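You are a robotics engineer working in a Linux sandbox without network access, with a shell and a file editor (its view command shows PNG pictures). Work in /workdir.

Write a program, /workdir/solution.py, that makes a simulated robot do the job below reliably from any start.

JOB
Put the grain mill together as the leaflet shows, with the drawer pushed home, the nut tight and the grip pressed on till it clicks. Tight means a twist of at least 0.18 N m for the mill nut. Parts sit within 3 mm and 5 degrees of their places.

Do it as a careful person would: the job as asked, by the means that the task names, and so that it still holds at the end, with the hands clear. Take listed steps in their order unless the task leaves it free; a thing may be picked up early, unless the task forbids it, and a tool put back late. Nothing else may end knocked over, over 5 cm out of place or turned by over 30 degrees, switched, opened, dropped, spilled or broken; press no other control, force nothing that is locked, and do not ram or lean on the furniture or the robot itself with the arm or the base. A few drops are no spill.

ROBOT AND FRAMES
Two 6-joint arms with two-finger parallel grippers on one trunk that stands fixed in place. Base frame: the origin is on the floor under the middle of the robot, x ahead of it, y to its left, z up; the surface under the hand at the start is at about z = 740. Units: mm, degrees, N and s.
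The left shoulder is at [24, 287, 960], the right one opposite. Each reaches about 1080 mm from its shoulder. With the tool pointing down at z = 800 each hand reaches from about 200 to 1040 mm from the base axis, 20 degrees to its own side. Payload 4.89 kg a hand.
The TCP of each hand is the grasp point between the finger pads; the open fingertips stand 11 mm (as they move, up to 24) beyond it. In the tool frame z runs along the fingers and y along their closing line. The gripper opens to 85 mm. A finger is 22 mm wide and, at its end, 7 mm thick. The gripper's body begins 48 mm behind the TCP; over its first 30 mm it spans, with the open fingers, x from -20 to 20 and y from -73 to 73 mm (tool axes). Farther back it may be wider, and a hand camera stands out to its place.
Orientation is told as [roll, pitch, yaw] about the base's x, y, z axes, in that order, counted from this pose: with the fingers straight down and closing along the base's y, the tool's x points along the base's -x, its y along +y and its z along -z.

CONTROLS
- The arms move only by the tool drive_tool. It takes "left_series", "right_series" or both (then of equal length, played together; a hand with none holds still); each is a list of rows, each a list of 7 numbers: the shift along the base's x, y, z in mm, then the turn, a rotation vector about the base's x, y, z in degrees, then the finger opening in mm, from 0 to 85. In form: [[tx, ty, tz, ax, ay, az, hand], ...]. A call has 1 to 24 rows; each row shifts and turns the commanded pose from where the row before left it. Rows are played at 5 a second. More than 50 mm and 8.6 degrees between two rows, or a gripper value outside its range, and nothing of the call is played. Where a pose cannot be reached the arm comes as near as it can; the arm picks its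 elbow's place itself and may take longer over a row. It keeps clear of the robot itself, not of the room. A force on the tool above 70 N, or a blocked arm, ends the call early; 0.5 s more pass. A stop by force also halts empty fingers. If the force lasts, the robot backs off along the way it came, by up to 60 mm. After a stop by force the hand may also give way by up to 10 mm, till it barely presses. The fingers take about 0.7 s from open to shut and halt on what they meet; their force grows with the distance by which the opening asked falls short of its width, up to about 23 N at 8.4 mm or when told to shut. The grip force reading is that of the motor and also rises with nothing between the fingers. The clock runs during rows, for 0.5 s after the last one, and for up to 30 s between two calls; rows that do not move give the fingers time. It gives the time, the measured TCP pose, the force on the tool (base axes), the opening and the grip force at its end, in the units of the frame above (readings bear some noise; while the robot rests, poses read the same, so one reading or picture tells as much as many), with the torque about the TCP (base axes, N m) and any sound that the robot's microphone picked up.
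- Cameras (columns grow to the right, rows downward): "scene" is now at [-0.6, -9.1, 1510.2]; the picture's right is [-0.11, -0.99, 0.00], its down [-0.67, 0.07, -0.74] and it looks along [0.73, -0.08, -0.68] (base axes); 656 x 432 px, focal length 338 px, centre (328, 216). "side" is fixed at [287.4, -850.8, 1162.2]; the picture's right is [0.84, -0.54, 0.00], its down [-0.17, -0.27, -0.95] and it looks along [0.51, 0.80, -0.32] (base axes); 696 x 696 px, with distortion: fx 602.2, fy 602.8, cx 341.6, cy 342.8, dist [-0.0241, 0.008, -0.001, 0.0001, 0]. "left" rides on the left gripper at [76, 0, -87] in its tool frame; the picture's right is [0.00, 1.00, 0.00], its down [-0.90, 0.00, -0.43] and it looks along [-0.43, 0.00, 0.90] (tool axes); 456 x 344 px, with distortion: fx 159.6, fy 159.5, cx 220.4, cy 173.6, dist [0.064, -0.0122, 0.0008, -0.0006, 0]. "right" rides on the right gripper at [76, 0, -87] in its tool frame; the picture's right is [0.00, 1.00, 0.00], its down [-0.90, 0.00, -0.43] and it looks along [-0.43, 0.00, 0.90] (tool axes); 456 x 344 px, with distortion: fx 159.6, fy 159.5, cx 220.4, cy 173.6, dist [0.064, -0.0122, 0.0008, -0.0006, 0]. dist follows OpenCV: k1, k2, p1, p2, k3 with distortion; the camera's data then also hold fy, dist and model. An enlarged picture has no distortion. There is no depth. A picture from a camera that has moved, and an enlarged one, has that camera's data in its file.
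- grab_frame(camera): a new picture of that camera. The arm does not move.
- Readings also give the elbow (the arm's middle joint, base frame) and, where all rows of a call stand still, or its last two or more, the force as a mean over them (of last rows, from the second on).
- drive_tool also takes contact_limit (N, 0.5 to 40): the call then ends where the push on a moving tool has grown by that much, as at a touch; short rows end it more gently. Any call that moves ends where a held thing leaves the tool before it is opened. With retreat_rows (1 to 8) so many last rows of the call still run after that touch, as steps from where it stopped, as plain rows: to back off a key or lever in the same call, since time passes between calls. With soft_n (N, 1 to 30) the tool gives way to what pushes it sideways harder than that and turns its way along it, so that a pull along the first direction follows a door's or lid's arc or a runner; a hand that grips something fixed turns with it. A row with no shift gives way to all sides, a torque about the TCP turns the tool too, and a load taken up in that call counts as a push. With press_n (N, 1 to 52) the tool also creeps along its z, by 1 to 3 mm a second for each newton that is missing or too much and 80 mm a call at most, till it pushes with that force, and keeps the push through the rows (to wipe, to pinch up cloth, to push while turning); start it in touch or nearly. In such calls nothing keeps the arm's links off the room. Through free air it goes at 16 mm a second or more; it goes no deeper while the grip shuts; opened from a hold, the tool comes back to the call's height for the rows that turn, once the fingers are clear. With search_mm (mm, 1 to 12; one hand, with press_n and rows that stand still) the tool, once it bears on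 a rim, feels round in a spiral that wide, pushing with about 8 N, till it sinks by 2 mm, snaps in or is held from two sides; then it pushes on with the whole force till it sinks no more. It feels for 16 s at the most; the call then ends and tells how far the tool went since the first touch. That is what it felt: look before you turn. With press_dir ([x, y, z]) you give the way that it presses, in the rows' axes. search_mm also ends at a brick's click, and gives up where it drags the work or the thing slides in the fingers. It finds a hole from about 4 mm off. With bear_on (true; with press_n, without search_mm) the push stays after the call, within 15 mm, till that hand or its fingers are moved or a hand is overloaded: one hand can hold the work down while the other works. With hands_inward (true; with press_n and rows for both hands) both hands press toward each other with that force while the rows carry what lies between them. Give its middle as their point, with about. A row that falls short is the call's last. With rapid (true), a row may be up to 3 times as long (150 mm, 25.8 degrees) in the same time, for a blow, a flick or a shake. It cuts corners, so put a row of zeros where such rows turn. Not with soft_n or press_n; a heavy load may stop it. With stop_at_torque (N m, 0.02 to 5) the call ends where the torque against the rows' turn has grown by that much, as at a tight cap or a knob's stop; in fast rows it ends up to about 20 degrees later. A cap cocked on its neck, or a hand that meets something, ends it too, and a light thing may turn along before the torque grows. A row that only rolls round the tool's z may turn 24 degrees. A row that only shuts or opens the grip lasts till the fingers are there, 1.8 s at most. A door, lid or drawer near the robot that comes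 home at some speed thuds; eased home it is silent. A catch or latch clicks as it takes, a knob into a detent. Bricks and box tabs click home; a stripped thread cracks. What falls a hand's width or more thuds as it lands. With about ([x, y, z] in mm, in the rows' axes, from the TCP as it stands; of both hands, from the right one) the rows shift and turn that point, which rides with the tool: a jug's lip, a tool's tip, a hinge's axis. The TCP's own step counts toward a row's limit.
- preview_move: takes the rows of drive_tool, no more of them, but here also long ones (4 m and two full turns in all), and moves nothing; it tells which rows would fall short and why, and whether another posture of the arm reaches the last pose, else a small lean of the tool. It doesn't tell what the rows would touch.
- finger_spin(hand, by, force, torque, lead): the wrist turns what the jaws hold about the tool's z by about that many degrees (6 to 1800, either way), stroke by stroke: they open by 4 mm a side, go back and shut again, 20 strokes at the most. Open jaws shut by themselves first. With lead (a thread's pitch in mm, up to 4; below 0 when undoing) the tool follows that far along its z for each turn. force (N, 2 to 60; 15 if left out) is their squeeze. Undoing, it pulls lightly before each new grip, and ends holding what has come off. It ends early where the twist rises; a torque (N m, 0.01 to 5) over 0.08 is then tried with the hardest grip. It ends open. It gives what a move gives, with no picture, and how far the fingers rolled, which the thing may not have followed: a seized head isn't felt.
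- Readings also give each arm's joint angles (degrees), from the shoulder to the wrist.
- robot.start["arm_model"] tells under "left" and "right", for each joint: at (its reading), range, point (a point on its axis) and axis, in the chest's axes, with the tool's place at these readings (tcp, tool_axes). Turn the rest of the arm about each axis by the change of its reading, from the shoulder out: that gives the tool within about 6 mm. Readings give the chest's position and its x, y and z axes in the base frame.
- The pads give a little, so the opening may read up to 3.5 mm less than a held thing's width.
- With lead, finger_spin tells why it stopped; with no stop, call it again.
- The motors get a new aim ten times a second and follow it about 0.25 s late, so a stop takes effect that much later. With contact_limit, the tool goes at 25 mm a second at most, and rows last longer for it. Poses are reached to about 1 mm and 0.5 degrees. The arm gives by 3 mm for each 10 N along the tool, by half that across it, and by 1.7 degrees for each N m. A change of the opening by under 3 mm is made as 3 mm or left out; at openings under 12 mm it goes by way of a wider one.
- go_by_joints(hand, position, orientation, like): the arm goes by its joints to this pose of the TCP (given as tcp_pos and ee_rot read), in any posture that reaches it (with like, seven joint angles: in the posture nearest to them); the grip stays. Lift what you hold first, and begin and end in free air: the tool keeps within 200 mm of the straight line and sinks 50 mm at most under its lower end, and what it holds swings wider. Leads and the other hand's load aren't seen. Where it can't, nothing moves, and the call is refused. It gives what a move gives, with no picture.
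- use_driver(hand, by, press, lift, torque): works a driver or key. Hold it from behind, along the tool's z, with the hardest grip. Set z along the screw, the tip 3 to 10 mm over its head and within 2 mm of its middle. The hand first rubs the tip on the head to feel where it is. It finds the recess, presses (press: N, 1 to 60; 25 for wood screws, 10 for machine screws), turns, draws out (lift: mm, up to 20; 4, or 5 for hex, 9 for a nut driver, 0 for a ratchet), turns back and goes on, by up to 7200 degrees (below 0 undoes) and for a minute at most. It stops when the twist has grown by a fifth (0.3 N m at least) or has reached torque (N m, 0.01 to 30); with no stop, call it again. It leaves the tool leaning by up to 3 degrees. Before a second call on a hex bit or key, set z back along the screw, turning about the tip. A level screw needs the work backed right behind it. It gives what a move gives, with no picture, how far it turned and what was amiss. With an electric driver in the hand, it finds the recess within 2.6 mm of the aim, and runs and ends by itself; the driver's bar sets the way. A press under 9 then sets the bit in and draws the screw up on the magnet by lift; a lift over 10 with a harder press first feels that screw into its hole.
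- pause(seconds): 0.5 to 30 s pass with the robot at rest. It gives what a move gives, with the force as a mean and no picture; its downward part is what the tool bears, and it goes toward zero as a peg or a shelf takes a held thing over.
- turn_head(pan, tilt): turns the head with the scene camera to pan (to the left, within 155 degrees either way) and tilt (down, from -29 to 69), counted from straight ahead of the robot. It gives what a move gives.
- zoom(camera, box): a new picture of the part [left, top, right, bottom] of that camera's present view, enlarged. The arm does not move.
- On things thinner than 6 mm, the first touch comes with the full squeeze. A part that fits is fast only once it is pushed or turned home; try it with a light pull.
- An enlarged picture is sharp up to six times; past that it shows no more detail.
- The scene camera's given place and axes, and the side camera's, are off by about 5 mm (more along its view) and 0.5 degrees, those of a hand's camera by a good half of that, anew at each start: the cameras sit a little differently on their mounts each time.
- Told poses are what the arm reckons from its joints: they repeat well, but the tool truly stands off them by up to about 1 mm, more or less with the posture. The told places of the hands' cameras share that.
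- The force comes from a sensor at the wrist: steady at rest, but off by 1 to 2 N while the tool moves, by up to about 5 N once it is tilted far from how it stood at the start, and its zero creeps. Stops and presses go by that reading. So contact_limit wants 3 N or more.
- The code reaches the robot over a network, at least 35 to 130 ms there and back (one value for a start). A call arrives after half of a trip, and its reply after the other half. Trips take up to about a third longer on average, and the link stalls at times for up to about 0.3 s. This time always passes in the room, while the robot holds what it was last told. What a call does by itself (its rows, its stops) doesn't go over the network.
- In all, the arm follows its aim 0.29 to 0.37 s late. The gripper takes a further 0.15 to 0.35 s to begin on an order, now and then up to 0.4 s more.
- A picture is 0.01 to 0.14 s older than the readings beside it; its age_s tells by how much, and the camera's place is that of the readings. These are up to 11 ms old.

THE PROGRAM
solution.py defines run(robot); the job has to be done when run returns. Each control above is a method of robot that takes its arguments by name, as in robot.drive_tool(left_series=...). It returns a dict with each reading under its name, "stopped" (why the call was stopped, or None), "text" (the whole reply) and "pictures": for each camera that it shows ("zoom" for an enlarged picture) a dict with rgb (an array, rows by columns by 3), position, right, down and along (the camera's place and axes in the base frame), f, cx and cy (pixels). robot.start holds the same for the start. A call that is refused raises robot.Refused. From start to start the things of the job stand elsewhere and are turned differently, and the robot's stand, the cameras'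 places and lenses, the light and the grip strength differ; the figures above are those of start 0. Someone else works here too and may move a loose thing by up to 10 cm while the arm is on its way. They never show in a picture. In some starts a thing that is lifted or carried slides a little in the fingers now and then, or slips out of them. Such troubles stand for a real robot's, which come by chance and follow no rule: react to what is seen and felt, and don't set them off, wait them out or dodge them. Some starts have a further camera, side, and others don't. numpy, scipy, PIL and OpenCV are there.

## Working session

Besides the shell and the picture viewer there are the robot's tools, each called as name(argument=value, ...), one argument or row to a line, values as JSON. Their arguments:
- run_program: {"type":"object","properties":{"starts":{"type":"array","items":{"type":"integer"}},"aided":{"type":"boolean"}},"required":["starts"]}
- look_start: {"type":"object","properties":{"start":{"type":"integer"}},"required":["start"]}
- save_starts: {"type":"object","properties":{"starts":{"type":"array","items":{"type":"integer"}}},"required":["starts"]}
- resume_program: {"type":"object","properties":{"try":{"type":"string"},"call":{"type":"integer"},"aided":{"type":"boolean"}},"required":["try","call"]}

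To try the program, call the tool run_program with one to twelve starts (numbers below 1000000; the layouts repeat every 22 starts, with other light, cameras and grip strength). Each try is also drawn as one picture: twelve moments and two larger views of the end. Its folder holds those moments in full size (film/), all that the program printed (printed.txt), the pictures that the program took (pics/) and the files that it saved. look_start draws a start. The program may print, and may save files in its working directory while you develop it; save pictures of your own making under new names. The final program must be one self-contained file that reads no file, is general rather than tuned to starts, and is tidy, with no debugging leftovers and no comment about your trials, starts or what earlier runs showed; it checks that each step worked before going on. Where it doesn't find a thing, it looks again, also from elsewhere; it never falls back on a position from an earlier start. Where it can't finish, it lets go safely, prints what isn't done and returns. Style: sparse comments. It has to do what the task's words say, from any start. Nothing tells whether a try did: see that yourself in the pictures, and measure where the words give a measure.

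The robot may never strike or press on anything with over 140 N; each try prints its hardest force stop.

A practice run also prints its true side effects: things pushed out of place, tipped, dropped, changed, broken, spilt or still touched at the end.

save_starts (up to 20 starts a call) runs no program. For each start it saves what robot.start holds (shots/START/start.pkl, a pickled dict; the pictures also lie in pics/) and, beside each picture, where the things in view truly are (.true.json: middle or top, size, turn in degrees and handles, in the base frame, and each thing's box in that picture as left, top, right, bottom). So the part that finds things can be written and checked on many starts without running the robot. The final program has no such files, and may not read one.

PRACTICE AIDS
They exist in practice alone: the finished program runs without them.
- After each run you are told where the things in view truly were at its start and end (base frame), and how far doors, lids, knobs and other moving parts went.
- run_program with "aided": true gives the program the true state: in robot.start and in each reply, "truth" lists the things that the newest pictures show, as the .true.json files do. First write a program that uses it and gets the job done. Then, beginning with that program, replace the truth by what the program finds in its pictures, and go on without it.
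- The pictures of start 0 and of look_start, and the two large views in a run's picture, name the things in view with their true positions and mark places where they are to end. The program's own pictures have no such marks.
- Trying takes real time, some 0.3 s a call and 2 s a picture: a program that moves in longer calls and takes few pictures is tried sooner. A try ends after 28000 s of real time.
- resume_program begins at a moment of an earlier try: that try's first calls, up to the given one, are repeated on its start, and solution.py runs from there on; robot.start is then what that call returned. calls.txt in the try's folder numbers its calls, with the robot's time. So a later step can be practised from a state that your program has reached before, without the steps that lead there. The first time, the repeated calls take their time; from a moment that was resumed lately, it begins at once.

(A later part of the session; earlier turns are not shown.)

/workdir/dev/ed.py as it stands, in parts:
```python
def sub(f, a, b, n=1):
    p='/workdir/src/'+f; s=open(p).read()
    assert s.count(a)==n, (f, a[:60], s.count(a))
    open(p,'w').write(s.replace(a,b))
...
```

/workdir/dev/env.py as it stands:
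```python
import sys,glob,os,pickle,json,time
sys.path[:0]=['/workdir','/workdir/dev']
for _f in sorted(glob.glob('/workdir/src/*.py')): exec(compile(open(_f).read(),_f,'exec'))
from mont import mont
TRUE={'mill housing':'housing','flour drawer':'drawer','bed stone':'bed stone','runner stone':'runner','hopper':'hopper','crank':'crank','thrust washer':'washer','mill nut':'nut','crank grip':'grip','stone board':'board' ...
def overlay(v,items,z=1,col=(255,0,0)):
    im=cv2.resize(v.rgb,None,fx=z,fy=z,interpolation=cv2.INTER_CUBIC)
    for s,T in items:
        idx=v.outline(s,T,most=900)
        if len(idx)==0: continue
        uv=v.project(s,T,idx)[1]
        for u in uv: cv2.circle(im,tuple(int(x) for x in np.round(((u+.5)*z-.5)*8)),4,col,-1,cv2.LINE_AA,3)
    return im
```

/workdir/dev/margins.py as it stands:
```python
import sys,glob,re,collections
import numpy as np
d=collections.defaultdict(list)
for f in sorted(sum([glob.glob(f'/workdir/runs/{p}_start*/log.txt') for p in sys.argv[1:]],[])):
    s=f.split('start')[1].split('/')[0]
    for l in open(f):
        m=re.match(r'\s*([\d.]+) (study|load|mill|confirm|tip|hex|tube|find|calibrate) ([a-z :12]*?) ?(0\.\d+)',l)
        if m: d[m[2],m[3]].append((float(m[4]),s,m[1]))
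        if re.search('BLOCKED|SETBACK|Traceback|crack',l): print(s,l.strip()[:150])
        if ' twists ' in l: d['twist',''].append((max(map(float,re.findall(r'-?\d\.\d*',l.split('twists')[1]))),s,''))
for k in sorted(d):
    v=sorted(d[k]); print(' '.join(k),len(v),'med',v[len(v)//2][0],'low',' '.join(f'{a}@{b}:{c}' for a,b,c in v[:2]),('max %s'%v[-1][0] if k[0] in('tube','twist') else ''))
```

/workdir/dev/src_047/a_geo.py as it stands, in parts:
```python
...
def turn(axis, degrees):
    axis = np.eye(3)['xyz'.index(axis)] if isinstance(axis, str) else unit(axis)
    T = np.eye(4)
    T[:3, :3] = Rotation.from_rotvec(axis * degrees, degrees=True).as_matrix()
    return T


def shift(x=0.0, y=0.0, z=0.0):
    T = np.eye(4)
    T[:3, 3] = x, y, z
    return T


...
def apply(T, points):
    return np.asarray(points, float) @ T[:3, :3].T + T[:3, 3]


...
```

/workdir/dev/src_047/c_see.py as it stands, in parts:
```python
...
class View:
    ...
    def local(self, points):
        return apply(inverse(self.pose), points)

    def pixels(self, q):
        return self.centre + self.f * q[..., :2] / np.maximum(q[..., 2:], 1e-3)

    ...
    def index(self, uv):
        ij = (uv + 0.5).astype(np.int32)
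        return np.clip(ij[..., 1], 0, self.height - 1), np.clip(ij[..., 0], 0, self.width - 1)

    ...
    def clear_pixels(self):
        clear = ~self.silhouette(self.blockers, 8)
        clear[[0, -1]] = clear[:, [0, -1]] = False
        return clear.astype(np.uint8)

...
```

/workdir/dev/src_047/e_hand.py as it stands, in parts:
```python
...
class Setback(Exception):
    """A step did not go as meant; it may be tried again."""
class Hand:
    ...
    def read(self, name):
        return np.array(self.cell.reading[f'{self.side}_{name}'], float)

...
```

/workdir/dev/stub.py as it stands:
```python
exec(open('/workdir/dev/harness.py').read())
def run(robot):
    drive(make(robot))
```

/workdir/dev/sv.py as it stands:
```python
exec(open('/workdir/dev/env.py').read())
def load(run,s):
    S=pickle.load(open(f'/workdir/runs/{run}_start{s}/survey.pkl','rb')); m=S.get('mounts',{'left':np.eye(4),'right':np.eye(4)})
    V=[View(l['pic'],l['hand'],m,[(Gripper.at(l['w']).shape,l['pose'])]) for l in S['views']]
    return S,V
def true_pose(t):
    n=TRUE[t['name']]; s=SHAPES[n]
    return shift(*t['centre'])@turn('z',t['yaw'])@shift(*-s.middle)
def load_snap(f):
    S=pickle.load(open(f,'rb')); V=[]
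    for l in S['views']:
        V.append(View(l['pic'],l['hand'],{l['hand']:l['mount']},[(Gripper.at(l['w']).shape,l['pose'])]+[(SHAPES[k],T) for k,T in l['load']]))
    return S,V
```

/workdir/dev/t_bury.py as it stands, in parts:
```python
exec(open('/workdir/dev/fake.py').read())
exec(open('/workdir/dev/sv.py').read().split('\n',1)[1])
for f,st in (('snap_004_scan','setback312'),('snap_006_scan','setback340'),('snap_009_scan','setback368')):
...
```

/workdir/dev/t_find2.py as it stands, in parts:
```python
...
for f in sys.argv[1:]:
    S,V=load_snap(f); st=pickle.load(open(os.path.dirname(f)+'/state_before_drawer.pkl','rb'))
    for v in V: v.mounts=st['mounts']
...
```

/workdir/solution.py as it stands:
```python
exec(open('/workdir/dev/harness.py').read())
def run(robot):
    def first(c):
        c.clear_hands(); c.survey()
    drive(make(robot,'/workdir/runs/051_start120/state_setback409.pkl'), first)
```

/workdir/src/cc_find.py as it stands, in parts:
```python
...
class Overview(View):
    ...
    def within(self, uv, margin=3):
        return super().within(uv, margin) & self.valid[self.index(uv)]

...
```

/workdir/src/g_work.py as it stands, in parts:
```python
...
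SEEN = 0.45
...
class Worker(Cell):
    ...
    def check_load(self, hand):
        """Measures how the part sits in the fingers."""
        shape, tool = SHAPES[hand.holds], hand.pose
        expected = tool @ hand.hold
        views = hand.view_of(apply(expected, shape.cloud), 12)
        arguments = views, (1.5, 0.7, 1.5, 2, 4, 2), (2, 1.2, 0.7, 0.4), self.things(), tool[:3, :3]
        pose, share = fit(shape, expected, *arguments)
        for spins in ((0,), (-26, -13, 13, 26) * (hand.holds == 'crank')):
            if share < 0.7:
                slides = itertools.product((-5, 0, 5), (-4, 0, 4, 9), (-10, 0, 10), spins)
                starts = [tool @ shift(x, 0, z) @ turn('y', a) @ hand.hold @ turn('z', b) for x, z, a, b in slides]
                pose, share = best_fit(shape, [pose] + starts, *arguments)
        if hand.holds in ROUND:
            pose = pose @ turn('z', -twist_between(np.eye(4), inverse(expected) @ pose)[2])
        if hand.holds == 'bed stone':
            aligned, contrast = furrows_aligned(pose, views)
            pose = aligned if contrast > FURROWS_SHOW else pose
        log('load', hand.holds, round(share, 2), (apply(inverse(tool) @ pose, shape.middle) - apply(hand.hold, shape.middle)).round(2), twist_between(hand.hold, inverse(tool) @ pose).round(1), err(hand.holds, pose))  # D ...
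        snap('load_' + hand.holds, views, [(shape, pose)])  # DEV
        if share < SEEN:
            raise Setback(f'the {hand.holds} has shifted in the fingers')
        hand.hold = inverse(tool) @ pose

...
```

```bash
cd /workdir; grep -v "^ *[0-9.]* \(feel\|refit\|still\)" runs/053_start120/log.txt | head -48 | cut -c1-200
```

```text
 749.2 find rests 0.66 
 749.2 find crank 0.49 ERR[-1.7  0.9  1.1] yaw-0.6 t0
 749.2 rummage crank 0.49 ERR[-1.7  0.9  1.1] yaw-0.6 t0 0
 749.2 rummage crank 0.5 ERR[ 0.4  0.4 -1. ] yaw-0.3 t0 2
 780.6 STATE before_crank 433
 785.7 study crank 0.69 0.76 moved [-2.2 -1.  -1.3] tilt 0.0 ERR[-1.8 -0.6  1.8] yaw0.6 t0
 789.9 study crank 0.64 0.65 moved [-1.9 -0.8 -1.7] tilt 0.0 ERR[-1.4 -0.4  1.3] yaw0.7 t0
 789.9 plan crank Way inf None None
 794.0 study crank 0.66 0.72 moved [ 0.2 -0.1 -0. ] tilt 0.0 ERR[-1.2 -0.4  1.3] yaw0.7 t0
 799.1 study crank 0.66 0.73 moved [-0.1 -0.2  0.3] tilt 0.0 ERR[-1.5 -0.6  1.6] yaw0.6 t0
 799.1 plan crank Way inf None None
 799.1 plan crank WayAside 13.5 right (array([ 0.32, -0.12, -0.94]), array([29.,  0., 38.]), 11.8)
 804.7 study crank 0.66 0.71 moved [-0.   0.8 -0.3] tilt 0.0 ERR[-1.5  0.3  1.3] yaw0.6 t0
 806.9 study crank 0.65 0.73 moved [-0.3  0.8 -0.1] tilt 0.0 ERR[-1.8  0.2  1.5] yaw0.6 t0
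 806.9 plan crank WayAside 8.2 right (array([ 0.05, -0.19, -0.98]), array([-1., -0., 26.]), 4.0)
 811.7 study crank 0.65 0.72 moved [ 0.1 -0.1 -0.1] tilt 0.0 ERR[-1.7  0.1  1.4] yaw0.6 t0
 823.9 closed crank 30.4 33.7 [3.8 1.3 2.3] [0.6 0.9 2. ]
 825.0 LOST crank [ 948. -223.  761.]
 825.0 SETBACK the crank slipped out of the fingers
 826.1 STATE setback460 460
 852.3 find rests 0.65 
 852.3 find crank 0.51 ERR[-4.2  0.6  1.7] yaw-0.0 t0
 852.3 rummage crank 0.51 ERR[-4.2  0.6  1.7] yaw-0.0 t0 0
 852.3 rummage crank 0.51 ERR[-5.4 -0.   3.5] yaw0.1 t0 0
 888.4 study crank 0.7 0.76 moved [ 3.6 -0.6 -1.7] tilt 0.0 ERR[-1.8 -0.7  1.8] yaw0.6 t0
 892.6 study crank 0.65 0.68 moved [ 3.7 -1.  -1.3] tilt 0.0 ERR[-1.7 -1.   2.1] yaw0.6 t0
 892.6 plan crank Way 5.6 right (array([ 0.01, -0.09, -1.  ]), array([ 0.,  0., 26.]), 3.3)
 900.2 study crank 0.76 0.81 moved [-0.6  0.9 -0.5] tilt 0.0 ERR[-2.3 -0.1  1.7] yaw0.6 t0
 902.4 study crank 0.68 0.71 moved [-0.4  0.8 -0.5] tilt 0.0 ERR[-2.1 -0.3  1.7] yaw0.5 t0
 902.4 plan crank Way inf None None
 909.7 study crank 0.66 0.7 moved [ 0.4 -0.6 -0. ] tilt 0.0 ERR[-1.7 -0.9  1.7] yaw0.6 t0
 919.0 study crank 0.68 0.77 moved [ 0.5 -0.6  0. ] tilt 0.0 ERR[-1.6 -0.9  1.7] yaw0.6 t0
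 919.0 plan crank Way inf None None
 919.0 plan crank WayAside 13.2 right (array([ 0.16, -0.06, -0.98]), array([31.,  0., 32.]), 11.8)
 931.0 study crank 0.7 0.75 moved [-0.4  0.5  0.2] tilt 0.0 ERR[-2.  -0.4  1.9] yaw0.5 t0
 933.2 study crank 0.69 0.73 moved [-0.4  0.4  0.1] tilt 0.0 ERR[-2.  -0.4  1.8] yaw0.6 t0
 933.2 plan crank WayAside 13.0 right (array([ 0.16, -0.06, -0.98]), array([31.,  0., 32.]), 11.8)
 943.3 closed crank 17.9 33.8 [-0.3  1.4  1.3] [-0.6  0.6  0.4]
 945.3 lifted 17.9 [ 0.6 -0.5 -1.8] [0.08 0.12 0.02]
 945.3 load crank 0.74 [-0.29  0.9  -0.1 ] [-1.1  0.2 -0.9] ERR[-1.7 -0.2  1.3] yaw0.2 t0
 959.5 put down crank [ 609.53 -449.08  741.87] askew 0 tool [ 0.14 -0.09 -0.99] [0.6 0.  0.6]
 959.5 plan crank Way 2.6 right (array([ 0.,  0., -1.]), array([ 0.,  0., 24.]), 1.3)
 963.6 study crank 0.73 0.81 moved [ 0.3 -0.2 -1.9] tilt 0.0 ERR[-1.8  0.4 -0.1] yaw0.1 t0
 965.8 study crank 0.69 0.78 moved [ 0.1 -0.3 -1.9] tilt 0.0 ERR[-2.   0.4 -0.1] yaw0.1 t0
 965.8 plan crank Way 2.5 right (array([ 0.,  0., -1.]), array([ 0.,  0., 24.]), 1.3)
 974.4 closed crank 30.8 34.0 [ 1.6 -0.8  0.4] [-0.  -0.1  0.3]
 976.3 lifted 30.8 [ 0.4 -0.8 -1.6] [0.1  0.04 0.01]
 976.3 load crank 0.69 [ 0.98  1.54 -2.08] [-1.4 -0.3 -0.6] ERR[-1.4 -0.3  2.1] yaw0.8 t0
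```

```bash
cd /workdir; cp dev/stub.py solution.py
```

```text
(no output)
```

run_program(
  starts=[121,122,123,124,125,126],
  aided=true,
)

```text
start 121: the program ran to its end; ended at 883 s after 426 calls; force stops 0; side effects: none; picture: runs/054_start121/film.png
truly, at the start (base frame, mm): mill housing middle [760.0, -27.0, 841.0], turned -90.0 degrees; bed stone middle [642.0, 131.0, 758.0], turned 48.0 degrees; runner stone middle [658.0, 287.0, 790.0], turned -97.0 degrees; hopper middle [801.0, 154.0, 795.0], turned 96.0 degrees; crank middle [843.0, -247.0, 771.0], turned -94.0 degrees; thrust washer middle [751.0, -337.0, 758.0], turned -94.0 degrees; flour drawer middle [717.0, -218.0, 774.0], turned 179.0 degrees; crank grip middle [869.0, -375.0, 761.0], turned 73.0 degrees; mill nut middle [652.0, -321.0, 756.0], turned -35.0 degrees; stone board middle [724.0, 218.0, 744.0], turned -97.0 degrees; crank board middle [756.0, -267.0, 748.0], turned -94.0 degrees
truly, at the end (base frame, mm): mill housing middle [624.0, -25.0, 841.0], turned -93.0 degrees; bed stone middle [624.0, -26.0, 834.0], turned 88.0 degrees; runner stone middle [624.0, -26.0, 886.0], turned -153.0 degrees; hopper middle [623.0, -25.0, 868.0], turned 81.0 degrees; crank middle [623.0, -39.0, 935.0], turned -93.0 degrees; thrust washer middle [624.0, -26.0, 929.0], turned -72.0 degrees; flour drawer middle [607.0, -25.0, 780.0], turned -93.0 degrees; crank grip middle [620.0, -110.0, 948.0], turned 112.0 degrees; mill nut middle [624.0, -25.0, 939.0], turned -95.0 degrees
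truly, parts that move: light switch rocker turns from -7 (shut) to 7 (open) degrees: -7 at the start, -7 to -7 on the way, -7 at the end
DONE 883.3

start 122: the program ran to its end; ended at 1250 s after 631 calls; force stops 0; side effects: none; picture: runs/054_start122/film.png
truly, at the start (base frame, mm): mill housing middle [652.0, -6.0, 841.0], turned -91.0 degrees; bed stone middle [616.0, 135.0, 758.0], turned 6.0 degrees; runner stone middle [580.0, 280.0, 790.0], turned -90.0 degrees; hopper middle [739.0, 176.0, 795.0], turned 141.0 degrees; crank middle [740.0, -233.0, 771.0], turned -90.0 degrees; thrust washer middle [655.0, -330.0, 758.0], turned -90.0 degrees; flour drawer middle [603.0, -215.0, 774.0], turned -90.0 degrees; crank grip middle [817.0, -176.0, 753.0], turned 5.0 degrees; mill nut middle [530.0, -332.0, 756.0], turned -1.0 degrees; crank board middle [655.0, -260.0, 748.0], turned -90.0 degrees; stone board middle [655.0, 220.0, 744.0], turned -90.0 degrees
truly, at the end (base frame, mm): mill housing middle [652.0, -6.0, 841.0], turned -91.0 degrees; bed stone middle [652.0, -6.0, 834.0], turned 88.0 degrees; runner stone middle [653.0, -5.0, 886.0], turned -150.0 degrees; hopper middle [652.0, -6.0, 868.0], turned 133.0 degrees; crank middle [653.0, -19.0, 935.0], turned -91.0 degrees; thrust washer middle [652.0, -5.0, 929.0], turned -51.0 degrees; flour drawer middle [635.0, -4.0, 780.0], turned -91.0 degrees; crank grip middle [652.0, -91.0, 948.0], turned 25.0 degrees; mill nut middle [652.0, -6.0, 939.0], turned -80.0 degrees
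truly, parts that move: light switch rocker turns from -7 (shut) to 7 (open) degrees: -7 at the start, -7 to -7 on the way, -7 at the end
Setback: the runner has shifted in the fingers.
Setback: the runner is not where it was.
DONE 1250.4

start 123: the program ran to its end; ended at 975 s after 488 calls; force stops 0; side effects: none; picture: runs/054_start123/film.png
truly, at the start (base frame, mm): mill housing middle [611.0, -68.0, 841.0], turned -95.0 degrees; bed stone middle [501.0, 86.0, 758.0], turned -55.0 degrees; runner stone middle [510.0, 233.0, 790.0], turned -93.0 degrees; hopper middle [655.0, 138.0, 795.0], turned 25.0 degrees; crank middle [742.0, -282.0, 762.0], turned -95.0 degrees; thrust washer middle [605.0, -380.0, 758.0], turned -90.0 degrees; flour drawer middle [513.0, -260.0, 774.0], turned -177.0 degrees; crank grip middle [651.0, -245.0, 761.0], turned -164.0 degrees; mill nut middle [410.0, -304.0, 748.0], turned 71.0 degrees; crank board middle [605.0, -310.0, 748.0], turned -90.0 degrees; stone board middle [581.0, 169.0, 744.0], turned -93.0 degrees; mill leaflet middle [880.0, -70.0, 873.0], turned -90.0 degrees
truly, at the end (base frame, mm): mill housing middle [611.0, -68.0, 841.0], turned -95.0 degrees; bed stone middle [611.0, -68.0, 834.0], turned -96.0 degrees; runner stone middle [611.0, -68.0, 886.0], turned -94.0 degrees; hopper middle [610.0, -68.0, 868.0], turned 11.0 degrees; crank middle [611.0, -81.0, 935.0], turned -94.0 degrees; thrust washer middle [610.0, -69.0, 930.0], turned -65.0 degrees; flour drawer middle [594.0, -67.0, 780.0], turned -95.0 degrees; crank grip middle [606.0, -152.0, 949.0], turned -140.0 degrees; mill nut middle [611.0, -68.0, 940.0], turned 155.0 degrees
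truly, parts that move: light switch rocker turns from -7 (shut) to 7 (open) degrees: -7 at the start, -7 to -7 on the way, -7 at the end
Setback: the crank slipped out of the fingers.
DONE 974.8

start 124: the program ran to its end; ended at 933 s after 461 calls; force stops 0; side effects: none; picture: runs/054_start124/film.png
truly, at the start (base frame, mm): mill housing middle [768.0, -33.0, 841.0], turned -87.0 degrees; bed stone middle [618.0, 181.0, 758.0], turned 10.0 degrees; runner stone middle [651.0, 265.0, 790.0], turned -85.0 degrees; hopper middle [782.0, 258.0, 795.0], turned 132.0 degrees; crank middle [840.0, -233.0, 771.0], turned -90.0 degrees; thrust washer middle [755.0, -330.0, 758.0], turned -90.0 degrees; flour drawer middle [703.0, -215.0, 774.0], turned -90.0 degrees; crank grip middle [935.0, -353.0, 753.0], turned -180.0 degrees; mill nut middle [686.0, -298.0, 756.0], turned 8.0 degrees; stone board middle [731.0, 212.0, 744.0], turned -85.0 degrees; crank board middle [755.0, -260.0, 748.0], turned -90.0 degrees
truly, at the end (base frame, mm): mill housing middle [625.0, -30.0, 841.0], turned -76.0 degrees; bed stone middle [625.0, -30.0, 834.0], turned -78.0 degrees; runner stone middle [625.0, -30.0, 886.0], turned -137.0 degrees; hopper middle [626.0, -29.0, 868.0], turned 99.0 degrees; crank middle [628.0, -43.0, 935.0], turned -77.0 degrees; thrust washer middle [625.0, -30.0, 929.0], turned -66.0 degrees; flour drawer middle [609.0, -34.0, 780.0], turned -76.0 degrees; crank grip middle [644.0, -112.0, 949.0], turned 176.0 degrees; mill nut middle [625.0, -30.0, 939.0], turned -34.0 degrees
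truly, parts that move: light switch rocker turns from -7 (shut) to 7 (open) degrees: -7 at the start, -7 to -7 on the way, -7 at the end
DONE 933.5

start 125: the program ran to its end; ended at 887 s after 425 calls; force stops 0; side effects: none; picture: runs/054_start125/film.png
truly, at the start (base frame, mm): mill housing middle [840.0, -34.0, 841.0], turned 2.0 degrees; bed stone middle [716.0, 170.0, 757.0], turned -149.0 degrees; runner stone middle [773.0, 310.0, 790.0], turned -90.0 degrees; hopper middle [891.0, 268.0, 795.0], turned -113.0 degrees; crank middle [940.0, -233.0, 771.0], turned -90.0 degrees; thrust washer middle [855.0, -330.0, 758.0], turned -90.0 degrees; flour drawer middle [833.0, -228.0, 774.0], turned -173.0 degrees; crank grip middle [954.0, -421.0, 753.0], turned -176.0 degrees; mill nut middle [700.0, -319.0, 748.0], turned -150.0 degrees; stone board middle [849.0, 251.0, 744.0], turned -90.0 degrees
truly, at the end (base frame, mm): mill housing middle [653.0, -3.0, 841.0], turned 5.0 degrees; bed stone middle [653.0, -3.0, 834.0], turned -175.0 degrees; runner stone middle [653.0, -3.0, 886.0], turned -115.0 degrees; hopper middle [653.0, -2.0, 868.0], turned -128.0 degrees; crank middle [667.0, -2.0, 935.0], turned 5.0 degrees; thrust washer middle [653.0, -4.0, 929.0], turned -75.0 degrees; flour drawer middle [655.0, -20.0, 780.0], turned 5.0 degrees; crank grip middle [738.0, 4.0, 949.0], turned -74.0 degrees; mill nut middle [653.0, -3.0, 939.0], turned 165.0 degrees
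truly, parts that move: light switch rocker turns from -7 (shut) to 7 (open) degrees: -7 at the start, -7 to -7 on the way, -7 at the end
DONE 887.1

start 126: the program ran to its end; ended at 968 s after 474 calls; force stops 0; side effects: none; picture: runs/054_start126/film.png
truly, at the start (base frame, mm): mill housing middle [875.0, 130.0, 841.0], turned -90.0 degrees; bed stone middle [716.0, 321.0, 758.0], turned -161.0 degrees; runner stone middle [757.0, 449.0, 790.0], turned -86.0 degrees; hopper middle [896.0, 341.0, 795.0], turned -28.0 degrees; crank middle [981.0, -183.0, 763.0], turned -168.0 degrees; thrust washer middle [873.0, -195.0, 758.0], turned -89.0 degrees; flour drawer middle [761.0, -75.0, 774.0], turned -117.0 degrees; crank grip middle [845.0, -251.0, 759.0], turned -61.0 degrees; mill nut middle [700.0, -177.0, 748.0], turned 51.0 degrees; crank board middle [872.0, -125.0, 748.0], turned -89.0 degrees
truly, at the end (base frame, mm): mill housing middle [641.0, 131.0, 841.0], turned -105.0 degrees; bed stone middle [641.0, 131.0, 834.0], turned -105.0 degrees; runner stone middle [640.0, 131.0, 886.0], turned -104.0 degrees; hopper middle [641.0, 132.0, 868.0], turned -50.0 degrees; crank middle [636.0, 118.0, 935.0], turned -105.0 degrees; thrust washer middle [640.0, 131.0, 929.0], turned -62.0 degrees; flour drawer middle [624.0, 135.0, 780.0], turned -105.0 degrees; crank grip middle [618.0, 49.0, 948.0], turned -18.0 degrees; mill nut middle [641.0, 131.0, 939.0], turned -59.0 degrees
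DONE 968.1
```

```bash
cd /workdir; grep -n "SETBACK" -B14 -A3 runs/054_start122/log.txt | grep -v "refit\|still" | cut -c1-190; echo ------; grep -n "SETBACK" -B12 runs/054_start123/log.txt | grep -v "refit\|still" | cut -c1-190; python dev/margins.py 054
```

```text
70- 272.5 plan runner Way 1.3 left (array([-0., -0., -1.]), array([ 0.,  0., 64.]), 0.0)
72- 277.8 study runner 0.79 0.84 moved [-0.1 -0.  -0. ] tilt 0.0 ERR[ 0.2 -1.2 -0.4] yaw120.6 t0
74- 280.3 study runner 0.78 0.89 moved [0.2 0.1 0. ] tilt 0.0 ERR[ 0.6 -1.  -0.4] yaw120.1 t0
75- 280.3 plan runner Way 1.2 left (array([-0., -0., -1.]), array([ 0.,  0., 64.]), 0.0)
76- 287.2 feel [ -0.  -0. -26.] None [581.  279.4 818.1] [-0.2  0.3 -0.1] 47.7
77- 289.1 feel [-0.4 -0.4 -6.3] None [579.8 278.9 811.9] [0.1 0.2 0.6] 47.7
78- 291.0 closed runner 23.2 23.0 [ 0.2  0.9 -0.3] [-0.8  0.   0.1]
79- 293.0 lifted 23.2 [-0.3 -0.2 -3.7] [ 0.04 -0.03  0.01]
80- 293.0 load runner 0.82 [ 0.32 -1.18 -2.12] [-0.1  0.1 -0.4] ERR[ 0.2 -2.   2.1] yaw120.3 t0
81- 302.9 mill housing 0.82 [0.1 0.3 0.8] 0.2 ERR[ 0.3 -1.7  2.1] yaw-0.4 t0
82- 302.9 tip 0.64 [-0.15  0.09  0.01]
83- 305.3 load runner 0.43 [ 5.77  0.56 -1.49] [-0.5 -2.4 -0.2] ERR[-5.8 -4.1 28.5] yaw113.0 t1
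84: 305.3 SETBACK the runner has shifted in the fingers
85- 307.3 STATE setback164 164
86- 315.9 feel [ -0.   -0.  -44.8] stopped in row 11 [478.8 -59.2 809.9] [-0.2  0.4 -2. ] 22.1
87- 318.5 feel [ -0.  -0. -16.] stopped in row 5  [478.4 -59.1 810.1] [-1.2  0.1 -3.5] 22.1
--
95- 347.5 find runner 0.37 ERR[20.6  7.4 20.5] yaw105.7 t106
97- 347.5 find rests 0.5 
102- 347.5 plan runner Way 1.2 right (array([-0., -0., -1.]), array([ 0., -0., 64.]), 0.0)
104- 358.6 study runner 0.36 0.45 moved [ 3.2  0.8 -0. ] tilt 0.0 ERR[23.8  8.3 20.5] yaw102.2 t106
105: 358.6 SETBACK the runner is not where it was
106- 360.2 STATE setback201 201
------
115- 403.0 study crank 0.84 0.88 moved [ 2.6 -0.2 -3.8] tilt 15.7 ERR[0.5 0.8 0.2] yaw0.4 t16
117- 405.4 study crank 0.84 0.89 moved [ 2.4 -0.2 -3.6] tilt 15.8 ERR[0.4 0.8 0.5] yaw0.3 t16
118- 405.4 plan crank Way 4.7 right (array([-0.18,  0.15, -0.97]), array([ 1.,  0., 24.]), 2.0)
120- 408.1 study crank 0.79 0.86 moved [ 0.5  0.2 -1. ] tilt 15.8 ERR[ 0.9  1.  -0.5] yaw0.4 t16
121- 413.2 feel [ -4.7   4.  -25.2] None [ 745.8 -270.5  776.8] [0.9 0.6 0.3] 49.1
122- 415.1 feel [-1.1  0.1 -6.4] None [ 744.8 -270.7  769.8] [0.7 0.7 0. ] 49.1
123- 417.3 closed crank 30.8 31.8 [1.2 1.  0.3] [ 0.1 -0.3 -0.4]
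124- 419.3 lifted 30.8 [ 0.8  0.8 -2.2] [-0.12  0.09  0.01]
125- 419.3 load crank 0.77 [ 0.3   0.53 -1.11] [0.3 0.1 0.4] ERR[ 0.4 -0.1  1. ] yaw-0.3 t15
126- 421.6 LOST crank [ 705. -209.  802.]
127: 421.6 SETBACK the crank slipped out of the fingers
122 305.3 SETBACK the runner has shifted in the fingers
122 358.6 SETBACK the runner is not where it was
123 421.6 SETBACK the crank slipped out of the fingers
calibrate left 6 med 0.73 low 0.72@125:80.1 0.73@121:81.3 
calibrate right 6 med 0.72 low 0.71@122:55.8 0.71@124:49.9 
confirm bed stone 6 med 0.86 low 0.84@122:271.0 0.85@124:359.1 
confirm crank 7 med 0.75 low 0.7@122:795.6 0.7@124:544.3 
confirm drawer 6 med 0.73 low 0.65@125:239.9 0.7@121:254.2 
confirm grip 6 med 0.91 low 0.84@126:960.1 0.88@122:1244.3 
confirm hopper 6 med 0.78 low 0.68@122:707.8 0.74@124:476.7 
confirm nut 6 med 0.85 low 0.81@122:1108.0 0.84@123:880.9 
confirm runner 6 med 0.74 low 0.7@122:652.6 0.74@121:373.8 
confirm washer 6 med 0.88 low 0.82@126:613.2 0.85@121:551.1 
find bed stone 6 med 0.49 low 0.43@123:88.7 0.46@122:86.7 
find board:1 6 med 0.58 low 0.53@124:79.2 0.54@126:82.1 
find board:2 6 med 0.54 low 0.49@122:86.7 0.52@126:82.1 
find crank 7 med 0.48 low 0.45@126:82.1 0.46@122:86.7 
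find drawer 6 med 0.65 low 0.58@122:86.7 0.6@125:80.1 
find grip 6 med 0.66 low 0.58@126:82.1 0.64@122:86.7 
find hopper 7 med 0.55 low 0.37@122:382.7 0.54@122:86.7 
find housing 6 med 0.55 low 0.41@126:20.3 0.45@122:20.1 
find leaflet 6 med 0.59 low 0.55@122:86.7 0.57@125:80.1 
find nut 9 med 0.62 low 0.0@123:451.0 0.31@122:382.7 
find rests 9 med 0.5 low 0.34@122:86.7 0.35@124:79.2 
find runner 9 med 0.52 low 0.17@122:382.7 0.37@122:347.5 
find washer 6 med 0.74 low 0.66@126:82.1 0.67@125:80.1 
hex  7 med 0.79 low 0.71@122:765.8 0.76@122:742.9 
load bed stone 14 med 0.84 low 0.79@125:285.6 0.8@123:249.7 
load crank 18 med 0.73 low 0.57@124:504.8 0.61@122:729.9 
load drawer 16 med 0.79 low 0.68@123:164.4 0.72@121:196.2 
load grip 14 med 0.87 low 0.77@122:1145.5 0.79@126:894.2 
load hopper 12 med 0.74 low 0.71@122:686.2 0.71@125:413.8 
load nut 12 med 0.85 low 0.74@123:681.0 0.77@123:694.6 
load runner 18 med 0.74 low 0.43@122:305.3 0.63@122:503.0 
load washer 12 med 0.8 low 0.77@124:567.0 0.78@125:527.1 
mill crank 12 med 0.8 low 0.7@122:1193.4 0.73@122:1112.9 
mill housing 97 med 0.82 low 0.69@126:508.8 0.7@123:161.7 
study bed stone 18 med 0.85 low 0.66@123:225.6 0.7@126:295.4 
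study crank 17 med 0.7 low 0.58@122:717.0 0.61@122:714.4 
study drawer 12 med 0.82 low 0.76@125:167.3 0.8@121:173.1 
study grip 17 med 0.82 low 0.77@122:1130.0 0.78@122:1169.6 
study hopper 13 med 0.75 low 0.67@123:336.6 0.67@123:339.2 
study nut 16 med 0.84 low 0.74@124:604.8 0.77@124:602.1 
study runner 23 med 0.73 low 0.36@122:358.6 0.65@122:470.7 
study washer 12 med 0.8 low 0.75@124:553.8 0.77@126:568.3 
tip  44 med 0.64 low 0.55@124:880.9 0.56@126:645.7 
tube bed stone 6 med 0.26 low 0.2@121:118.7 0.23@126:119.5 max 0.36
tube runner 6 med 0.81 low 0.74@126:126.0 0.75@123:133.3 max 0.85
twist  6 med 0.38 low 0.3@124: 0.3@125: max 0.53
```

```bash
cd /workdir; python - <<'E'
exec(open('/workdir/dev/ed.py').read())
sub('g_work.py',"""        if share < SEEN:
            raise Setback(f'the {hand.holds} has shifted in the fingers')""","""        if share < SEEN:
            self.unsure.add(hand.holds)
            raise Setback(f'the {hand.holds} has shifted in the fingers')""")
E
```

```text
(no output)
```

run_program(
  starts=[127,129,130,131,132,133],
  aided=true,
)

```text
start 127: the program ran to its end; ended at 864 s after 421 calls; force stops 0; side effects: none; picture: runs/055_start127/film.png
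truly, at the start (base frame, mm): mill housing middle [657.0, -30.0, 841.0], turned -92.0 degrees; bed stone middle [516.0, 139.0, 756.0], turned -66.0 degrees; runner stone middle [583.0, 292.0, 790.0], turned -90.0 degrees; hopper middle [687.0, 246.0, 795.0], turned -12.0 degrees; crank middle [623.0, -368.0, 766.0], turned 72.0 degrees; thrust washer middle [658.0, -331.0, 758.0], turned -88.0 degrees; flour drawer middle [603.0, -215.0, 774.0], turned -90.0 degrees; crank grip middle [717.0, -203.0, 761.0], turned -7.0 degrees; mill nut middle [499.0, -213.0, 748.0], turned -179.0 degrees; crank board middle [655.0, -260.0, 748.0], turned -90.0 degrees; stone board middle [658.0, 232.0, 744.0], turned -90.0 degrees
truly, at the end (base frame, mm): mill housing middle [657.0, -30.0, 841.0], turned -92.0 degrees; bed stone middle [657.0, -30.0, 834.0], turned -92.0 degrees; runner stone middle [657.0, -30.0, 886.0], turned -92.0 degrees; hopper middle [657.0, -30.0, 868.0], turned -26.0 degrees; crank middle [656.0, -43.0, 935.0], turned -94.0 degrees; thrust washer middle [656.0, -30.0, 929.0], turned -60.0 degrees; flour drawer middle [640.0, -29.0, 780.0], turned -92.0 degrees; crank grip middle [652.0, -114.0, 948.0], turned -131.0 degrees; mill nut middle [657.0, -30.0, 939.0], turned 79.0 degrees
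truly, parts that move: light switch rocker turns from -7 (shut) to 7 (open) degrees: -7 at the start, -7 to -7 on the way, -7 at the end
DONE 864.0

start 129: the program ran to its end; ended at 944 s after 451 calls; force stops 0; side effects: none; picture: runs/055_start129/film.png
truly, at the start (base frame, mm): mill housing middle [793.0, -14.0, 841.0], turned -93.0 degrees; bed stone middle [854.0, 294.0, 758.0], turned -2.0 degrees; runner stone middle [763.0, 273.0, 790.0], turned -90.0 degrees; hopper middle [927.0, 172.0, 795.0], turned 120.0 degrees; crank middle [950.0, -234.0, 771.0], turned -89.0 degrees; thrust washer middle [866.0, -332.0, 758.0], turned -89.0 degrees; flour drawer middle [830.0, -215.0, 774.0], turned 167.0 degrees; crank grip middle [978.0, -372.0, 761.0], turned -3.0 degrees; mill nut middle [709.0, -293.0, 748.0], turned -132.0 degrees; crank board middle [865.0, -262.0, 748.0], turned -89.0 degrees; stone board middle [837.0, 212.0, 744.0], turned -90.0 degrees
truly, at the end (base frame, mm): mill housing middle [643.0, -21.0, 841.0], turned -98.0 degrees; bed stone middle [643.0, -21.0, 834.0], turned 83.0 degrees; runner stone middle [643.0, -21.0, 886.0], turned -100.0 degrees; hopper middle [642.0, -20.0, 868.0], turned 108.0 degrees; crank middle [641.0, -34.0, 935.0], turned -99.0 degrees; thrust washer middle [643.0, -21.0, 929.0], turned -78.0 degrees; flour drawer middle [626.0, -19.0, 780.0], turned -98.0 degrees; crank grip middle [630.0, -105.0, 948.0], turned -34.0 degrees; mill nut middle [643.0, -21.0, 939.0], turned 163.0 degrees
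truly, parts that move: light switch rocker turns from -7 (shut) to 7 (open) degrees: -7 at the start, -7 to -7 on the way, -7 at the end
DONE 944.3

start 130: the program ran to its end; ended at 951 s after 461 calls; force stops 0; side effects: none; picture: runs/055_start130/film.png
truly, at the start (base frame, mm): mill housing middle [718.0, -59.0, 841.0], turned -90.0 degrees; bed stone middle [588.0, 147.0, 758.0], turned 137.0 degrees; runner stone middle [602.0, 238.0, 790.0], turned -78.0 degrees; hopper middle [732.0, 280.0, 795.0], turned -22.0 degrees; crank middle [770.0, -260.0, 771.0], turned 95.0 degrees; thrust washer middle [705.0, -380.0, 758.0], turned -90.0 degrees; flour drawer middle [653.0, -265.0, 774.0], turned -90.0 degrees; crank grip middle [749.0, -508.0, 753.0], turned -143.0 degrees; mill nut middle [642.0, -361.0, 756.0], turned -121.0 degrees; stone board middle [688.0, 195.0, 744.0], turned -78.0 degrees; crank board middle [705.0, -310.0, 748.0], turned -90.0 degrees
truly, at the end (base frame, mm): mill housing middle [626.0, -57.0, 841.0], turned -90.0 degrees; bed stone middle [625.0, -57.0, 834.0], turned -91.0 degrees; runner stone middle [626.0, -57.0, 886.0], turned -90.0 degrees; hopper middle [625.0, -57.0, 868.0], turned -54.0 degrees; crank middle [626.0, -71.0, 935.0], turned -91.0 degrees; thrust washer middle [625.0, -57.0, 929.0], turned -64.0 degrees; flour drawer middle [609.0, -57.0, 780.0], turned -90.0 degrees; crank grip middle [625.0, -142.0, 948.0], turned -156.0 degrees; mill nut middle [626.0, -57.0, 939.0], turned -154.0 degrees
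truly, parts that move: light switch rocker turns from -7 (shut) to 7 (open) degrees: -7 at the start, -7 to -7 on the way, -7 at the end
DONE 950.6

start 131: the program ran to its end; ended at 851 s after 422 calls; force stops 0; side effects: none; picture: runs/055_start131/film.png
truly, at the start (base frame, mm): mill housing middle [662.0, -13.0, 841.0], turned -86.0 degrees; bed stone middle [532.0, 137.0, 758.0], turned -76.0 degrees; runner stone middle [580.0, 280.0, 790.0], turned -90.0 degrees; hopper middle [688.0, 197.0, 795.0], turned 108.0 degrees; crank middle [763.0, -209.0, 771.0], turned 73.0 degrees; thrust washer middle [655.0, -330.0, 758.0], turned -90.0 degrees; flour drawer middle [603.0, -215.0, 774.0], turned -90.0 degrees; crank grip middle [713.0, -329.0, 761.0], turned 6.0 degrees; mill nut middle [505.0, -286.0, 748.0], turned 22.0 degrees; stone board middle [655.0, 220.0, 744.0], turned -90.0 degrees; crank board middle [655.0, -260.0, 748.0], turned -90.0 degrees; mill leaflet middle [929.0, -30.0, 873.0], turned -88.0 degrees
truly, at the end (base frame, mm): mill housing middle [624.0, -12.0, 841.0], turned -85.0 degrees; bed stone middle [624.0, -12.0, 834.0], turned -86.0 degrees; runner stone middle [625.0, -12.0, 886.0], turned -146.0 degrees; hopper middle [625.0, -12.0, 868.0], turned 80.0 degrees; crank middle [626.0, -26.0, 935.0], turned -86.0 degrees; thrust washer middle [624.0, -12.0, 929.0], turned -56.0 degrees; flour drawer middle [607.0, -14.0, 780.0], turned -85.0 degrees; crank grip middle [630.0, -97.0, 948.0], turned -22.0 degrees; mill nut middle [624.0, -12.0, 939.0], turned 157.0 degrees
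truly, parts that move: light switch rocker turns from -7 (shut) to 7 (open) degrees: -7 at the start, -7 to -7 on the way, -7 at the end
DONE 851.0

start 132: the program ran to its end; ended at 882 s after 438 calls; force stops 0; side effects: none; picture: runs/055_start132/film.png
truly, at the start (base frame, mm): mill housing middle [833.0, -61.0, 841.0], turned -92.0 degrees; bed stone middle [682.0, 168.0, 758.0], turned 96.0 degrees; runner stone middle [703.0, 250.0, 790.0], turned -82.0 degrees; hopper middle [836.0, 285.0, 795.0], turned 40.0 degrees; crank middle [890.0, -283.0, 771.0], turned -90.0 degrees; thrust washer middle [805.0, -380.0, 758.0], turned -90.0 degrees; flour drawer middle [727.0, -252.0, 774.0], turned 91.0 degrees; crank grip middle [962.0, -406.0, 753.0], turned -11.0 degrees; mill nut middle [665.0, -374.0, 749.0], turned 105.0 degrees; crank board middle [805.0, -310.0, 748.0], turned -90.0 degrees; stone board middle [786.0, 201.0, 744.0], turned -82.0 degrees
truly, at the end (base frame, mm): mill housing middle [627.0, -59.0, 841.0], turned -98.0 degrees; bed stone middle [627.0, -59.0, 834.0], turned 81.0 degrees; runner stone middle [627.0, -60.0, 886.0], turned -99.0 degrees; hopper middle [627.0, -59.0, 868.0], turned 6.0 degrees; crank middle [625.0, -73.0, 935.0], turned -99.0 degrees; thrust washer middle [626.0, -59.0, 929.0], turned -69.0 degrees; flour drawer middle [610.0, -57.0, 780.0], turned -98.0 degrees; crank grip middle [614.0, -144.0, 949.0], turned -145.0 degrees; mill nut middle [627.0, -59.0, 939.0], turned 15.0 degrees
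truly, parts that move: light switch rocker turns from -7 (shut) to 7 (open) degrees: -7 at the start, -7 to -7 on the way, -7 at the end
DONE 882.3

start 133: the program ran to its end; ended at 878 s after 440 calls; force stops 0; side effects: none; picture: runs/055_start133/film.png
truly, at the start (base frame, mm): mill housing middle [825.0, 35.0, 841.0], turned -83.0 degrees; bed stone middle [666.0, 218.0, 758.0], turned -115.0 degrees; runner stone middle [713.0, 345.0, 790.0], turned -92.0 degrees; hopper middle [814.0, 225.0, 795.0], turned -6.0 degrees; crank middle [933.0, -292.0, 763.0], turned 167.0 degrees; thrust washer middle [817.0, -282.0, 758.0], turned -93.0 degrees; flour drawer middle [700.0, -171.0, 774.0], turned -1.0 degrees; crank grip middle [836.0, -128.0, 761.0], turned 30.0 degrees; mill nut middle [653.0, -272.0, 748.0], turned 2.0 degrees; stone board middle [786.0, 283.0, 744.0], turned -92.0 degrees
truly, at the end (base frame, mm): mill housing middle [625.0, 39.0, 841.0], turned -74.0 degrees; bed stone middle [625.0, 40.0, 834.0], turned -74.0 degrees; runner stone middle [626.0, 39.0, 886.0], turned -133.0 degrees; hopper middle [626.0, 39.0, 868.0], turned -22.0 degrees; crank middle [630.0, 27.0, 935.0], turned -73.0 degrees; thrust washer middle [625.0, 39.0, 929.0], turned -72.0 degrees; flour drawer middle [609.0, 34.0, 780.0], turned -74.0 degrees; crank grip middle [651.0, -41.0, 948.0], turned -18.0 degrees; mill nut middle [625.0, 39.0, 939.0], turned -54.0 degrees
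truly, parts that move: light switch rocker turns from -7 (shut) to 7 (open) degrees: -7 at the start, -7 to -7 on the way, -7 at the end
DONE 877.8
```

```bash
cd /workdir; export OMP_NUM_THREADS=1; cat > dev/t_panel.py <<'E'
exec(open('/workdir/dev/sv.py').read())
import glob
seen={}
for d in sorted(glob.glob('/workdir/runs/0[45]*_start1[0-9][0-9]')):
    k=int(d.split('start')[1])%22
    if k in seen or not os.path.exists(d+'/state_before_drawer.pkl'): continue
    st=pickle.load(open(d+'/state_before_drawer.pkl','rb'))
    f=sorted(glob.glob(d+'/snap_*_scan.pkl'))[0]
    S,V=load_snap(f)
    T=st['poses']['leaflet']@shift(0,-99,6)@turn('x',-30.6)
    xs,zs=np.meshgrid(np.linspace(55,195,210),np.linspace(96,0,144))
    P=apply(T,np.stack([xs,0*xs,zs],-1).reshape(-1,3))
    best=None
    for v in V:
        v.mounts=st['mounts']
        q=v.local(P); uv=v.pixels(q); ok=v.within(uv)&(q[:,2]>0)
        ok&=v.clear_pixels()[v.index(uv)]>0
        if best is None or ok.mean()>best[0]: best=(ok.mean(),v,uv)
    im=cv2.remap(best[1].rgb,best[2].reshape(144,210,2).astype(np.float32),None,cv2.INTER_LINEAR)
    cv2.putText(im,str(k),(3,15),0,0.5,(255,0,0),1); seen[k]=im
ims=[seen[k] for k in sorted(seen)]; print(sorted(seen)); ims+=[ims[0]*0]*(-len(ims)%6)
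cv2.imwrite('/workdir/pics/panels.png',np.vstack([np.hstack(ims[i:i+6]) for i in range(0,len(ims),6)])[...,::-1])
E
python dev/t_panel.py
```

```text
[0, 1, 2, 3, 4, 5, 6, 7, 8, 9, 10, 11, 12, 13, 14, 15, 16, 17, 18, 19, 20, 21]
```

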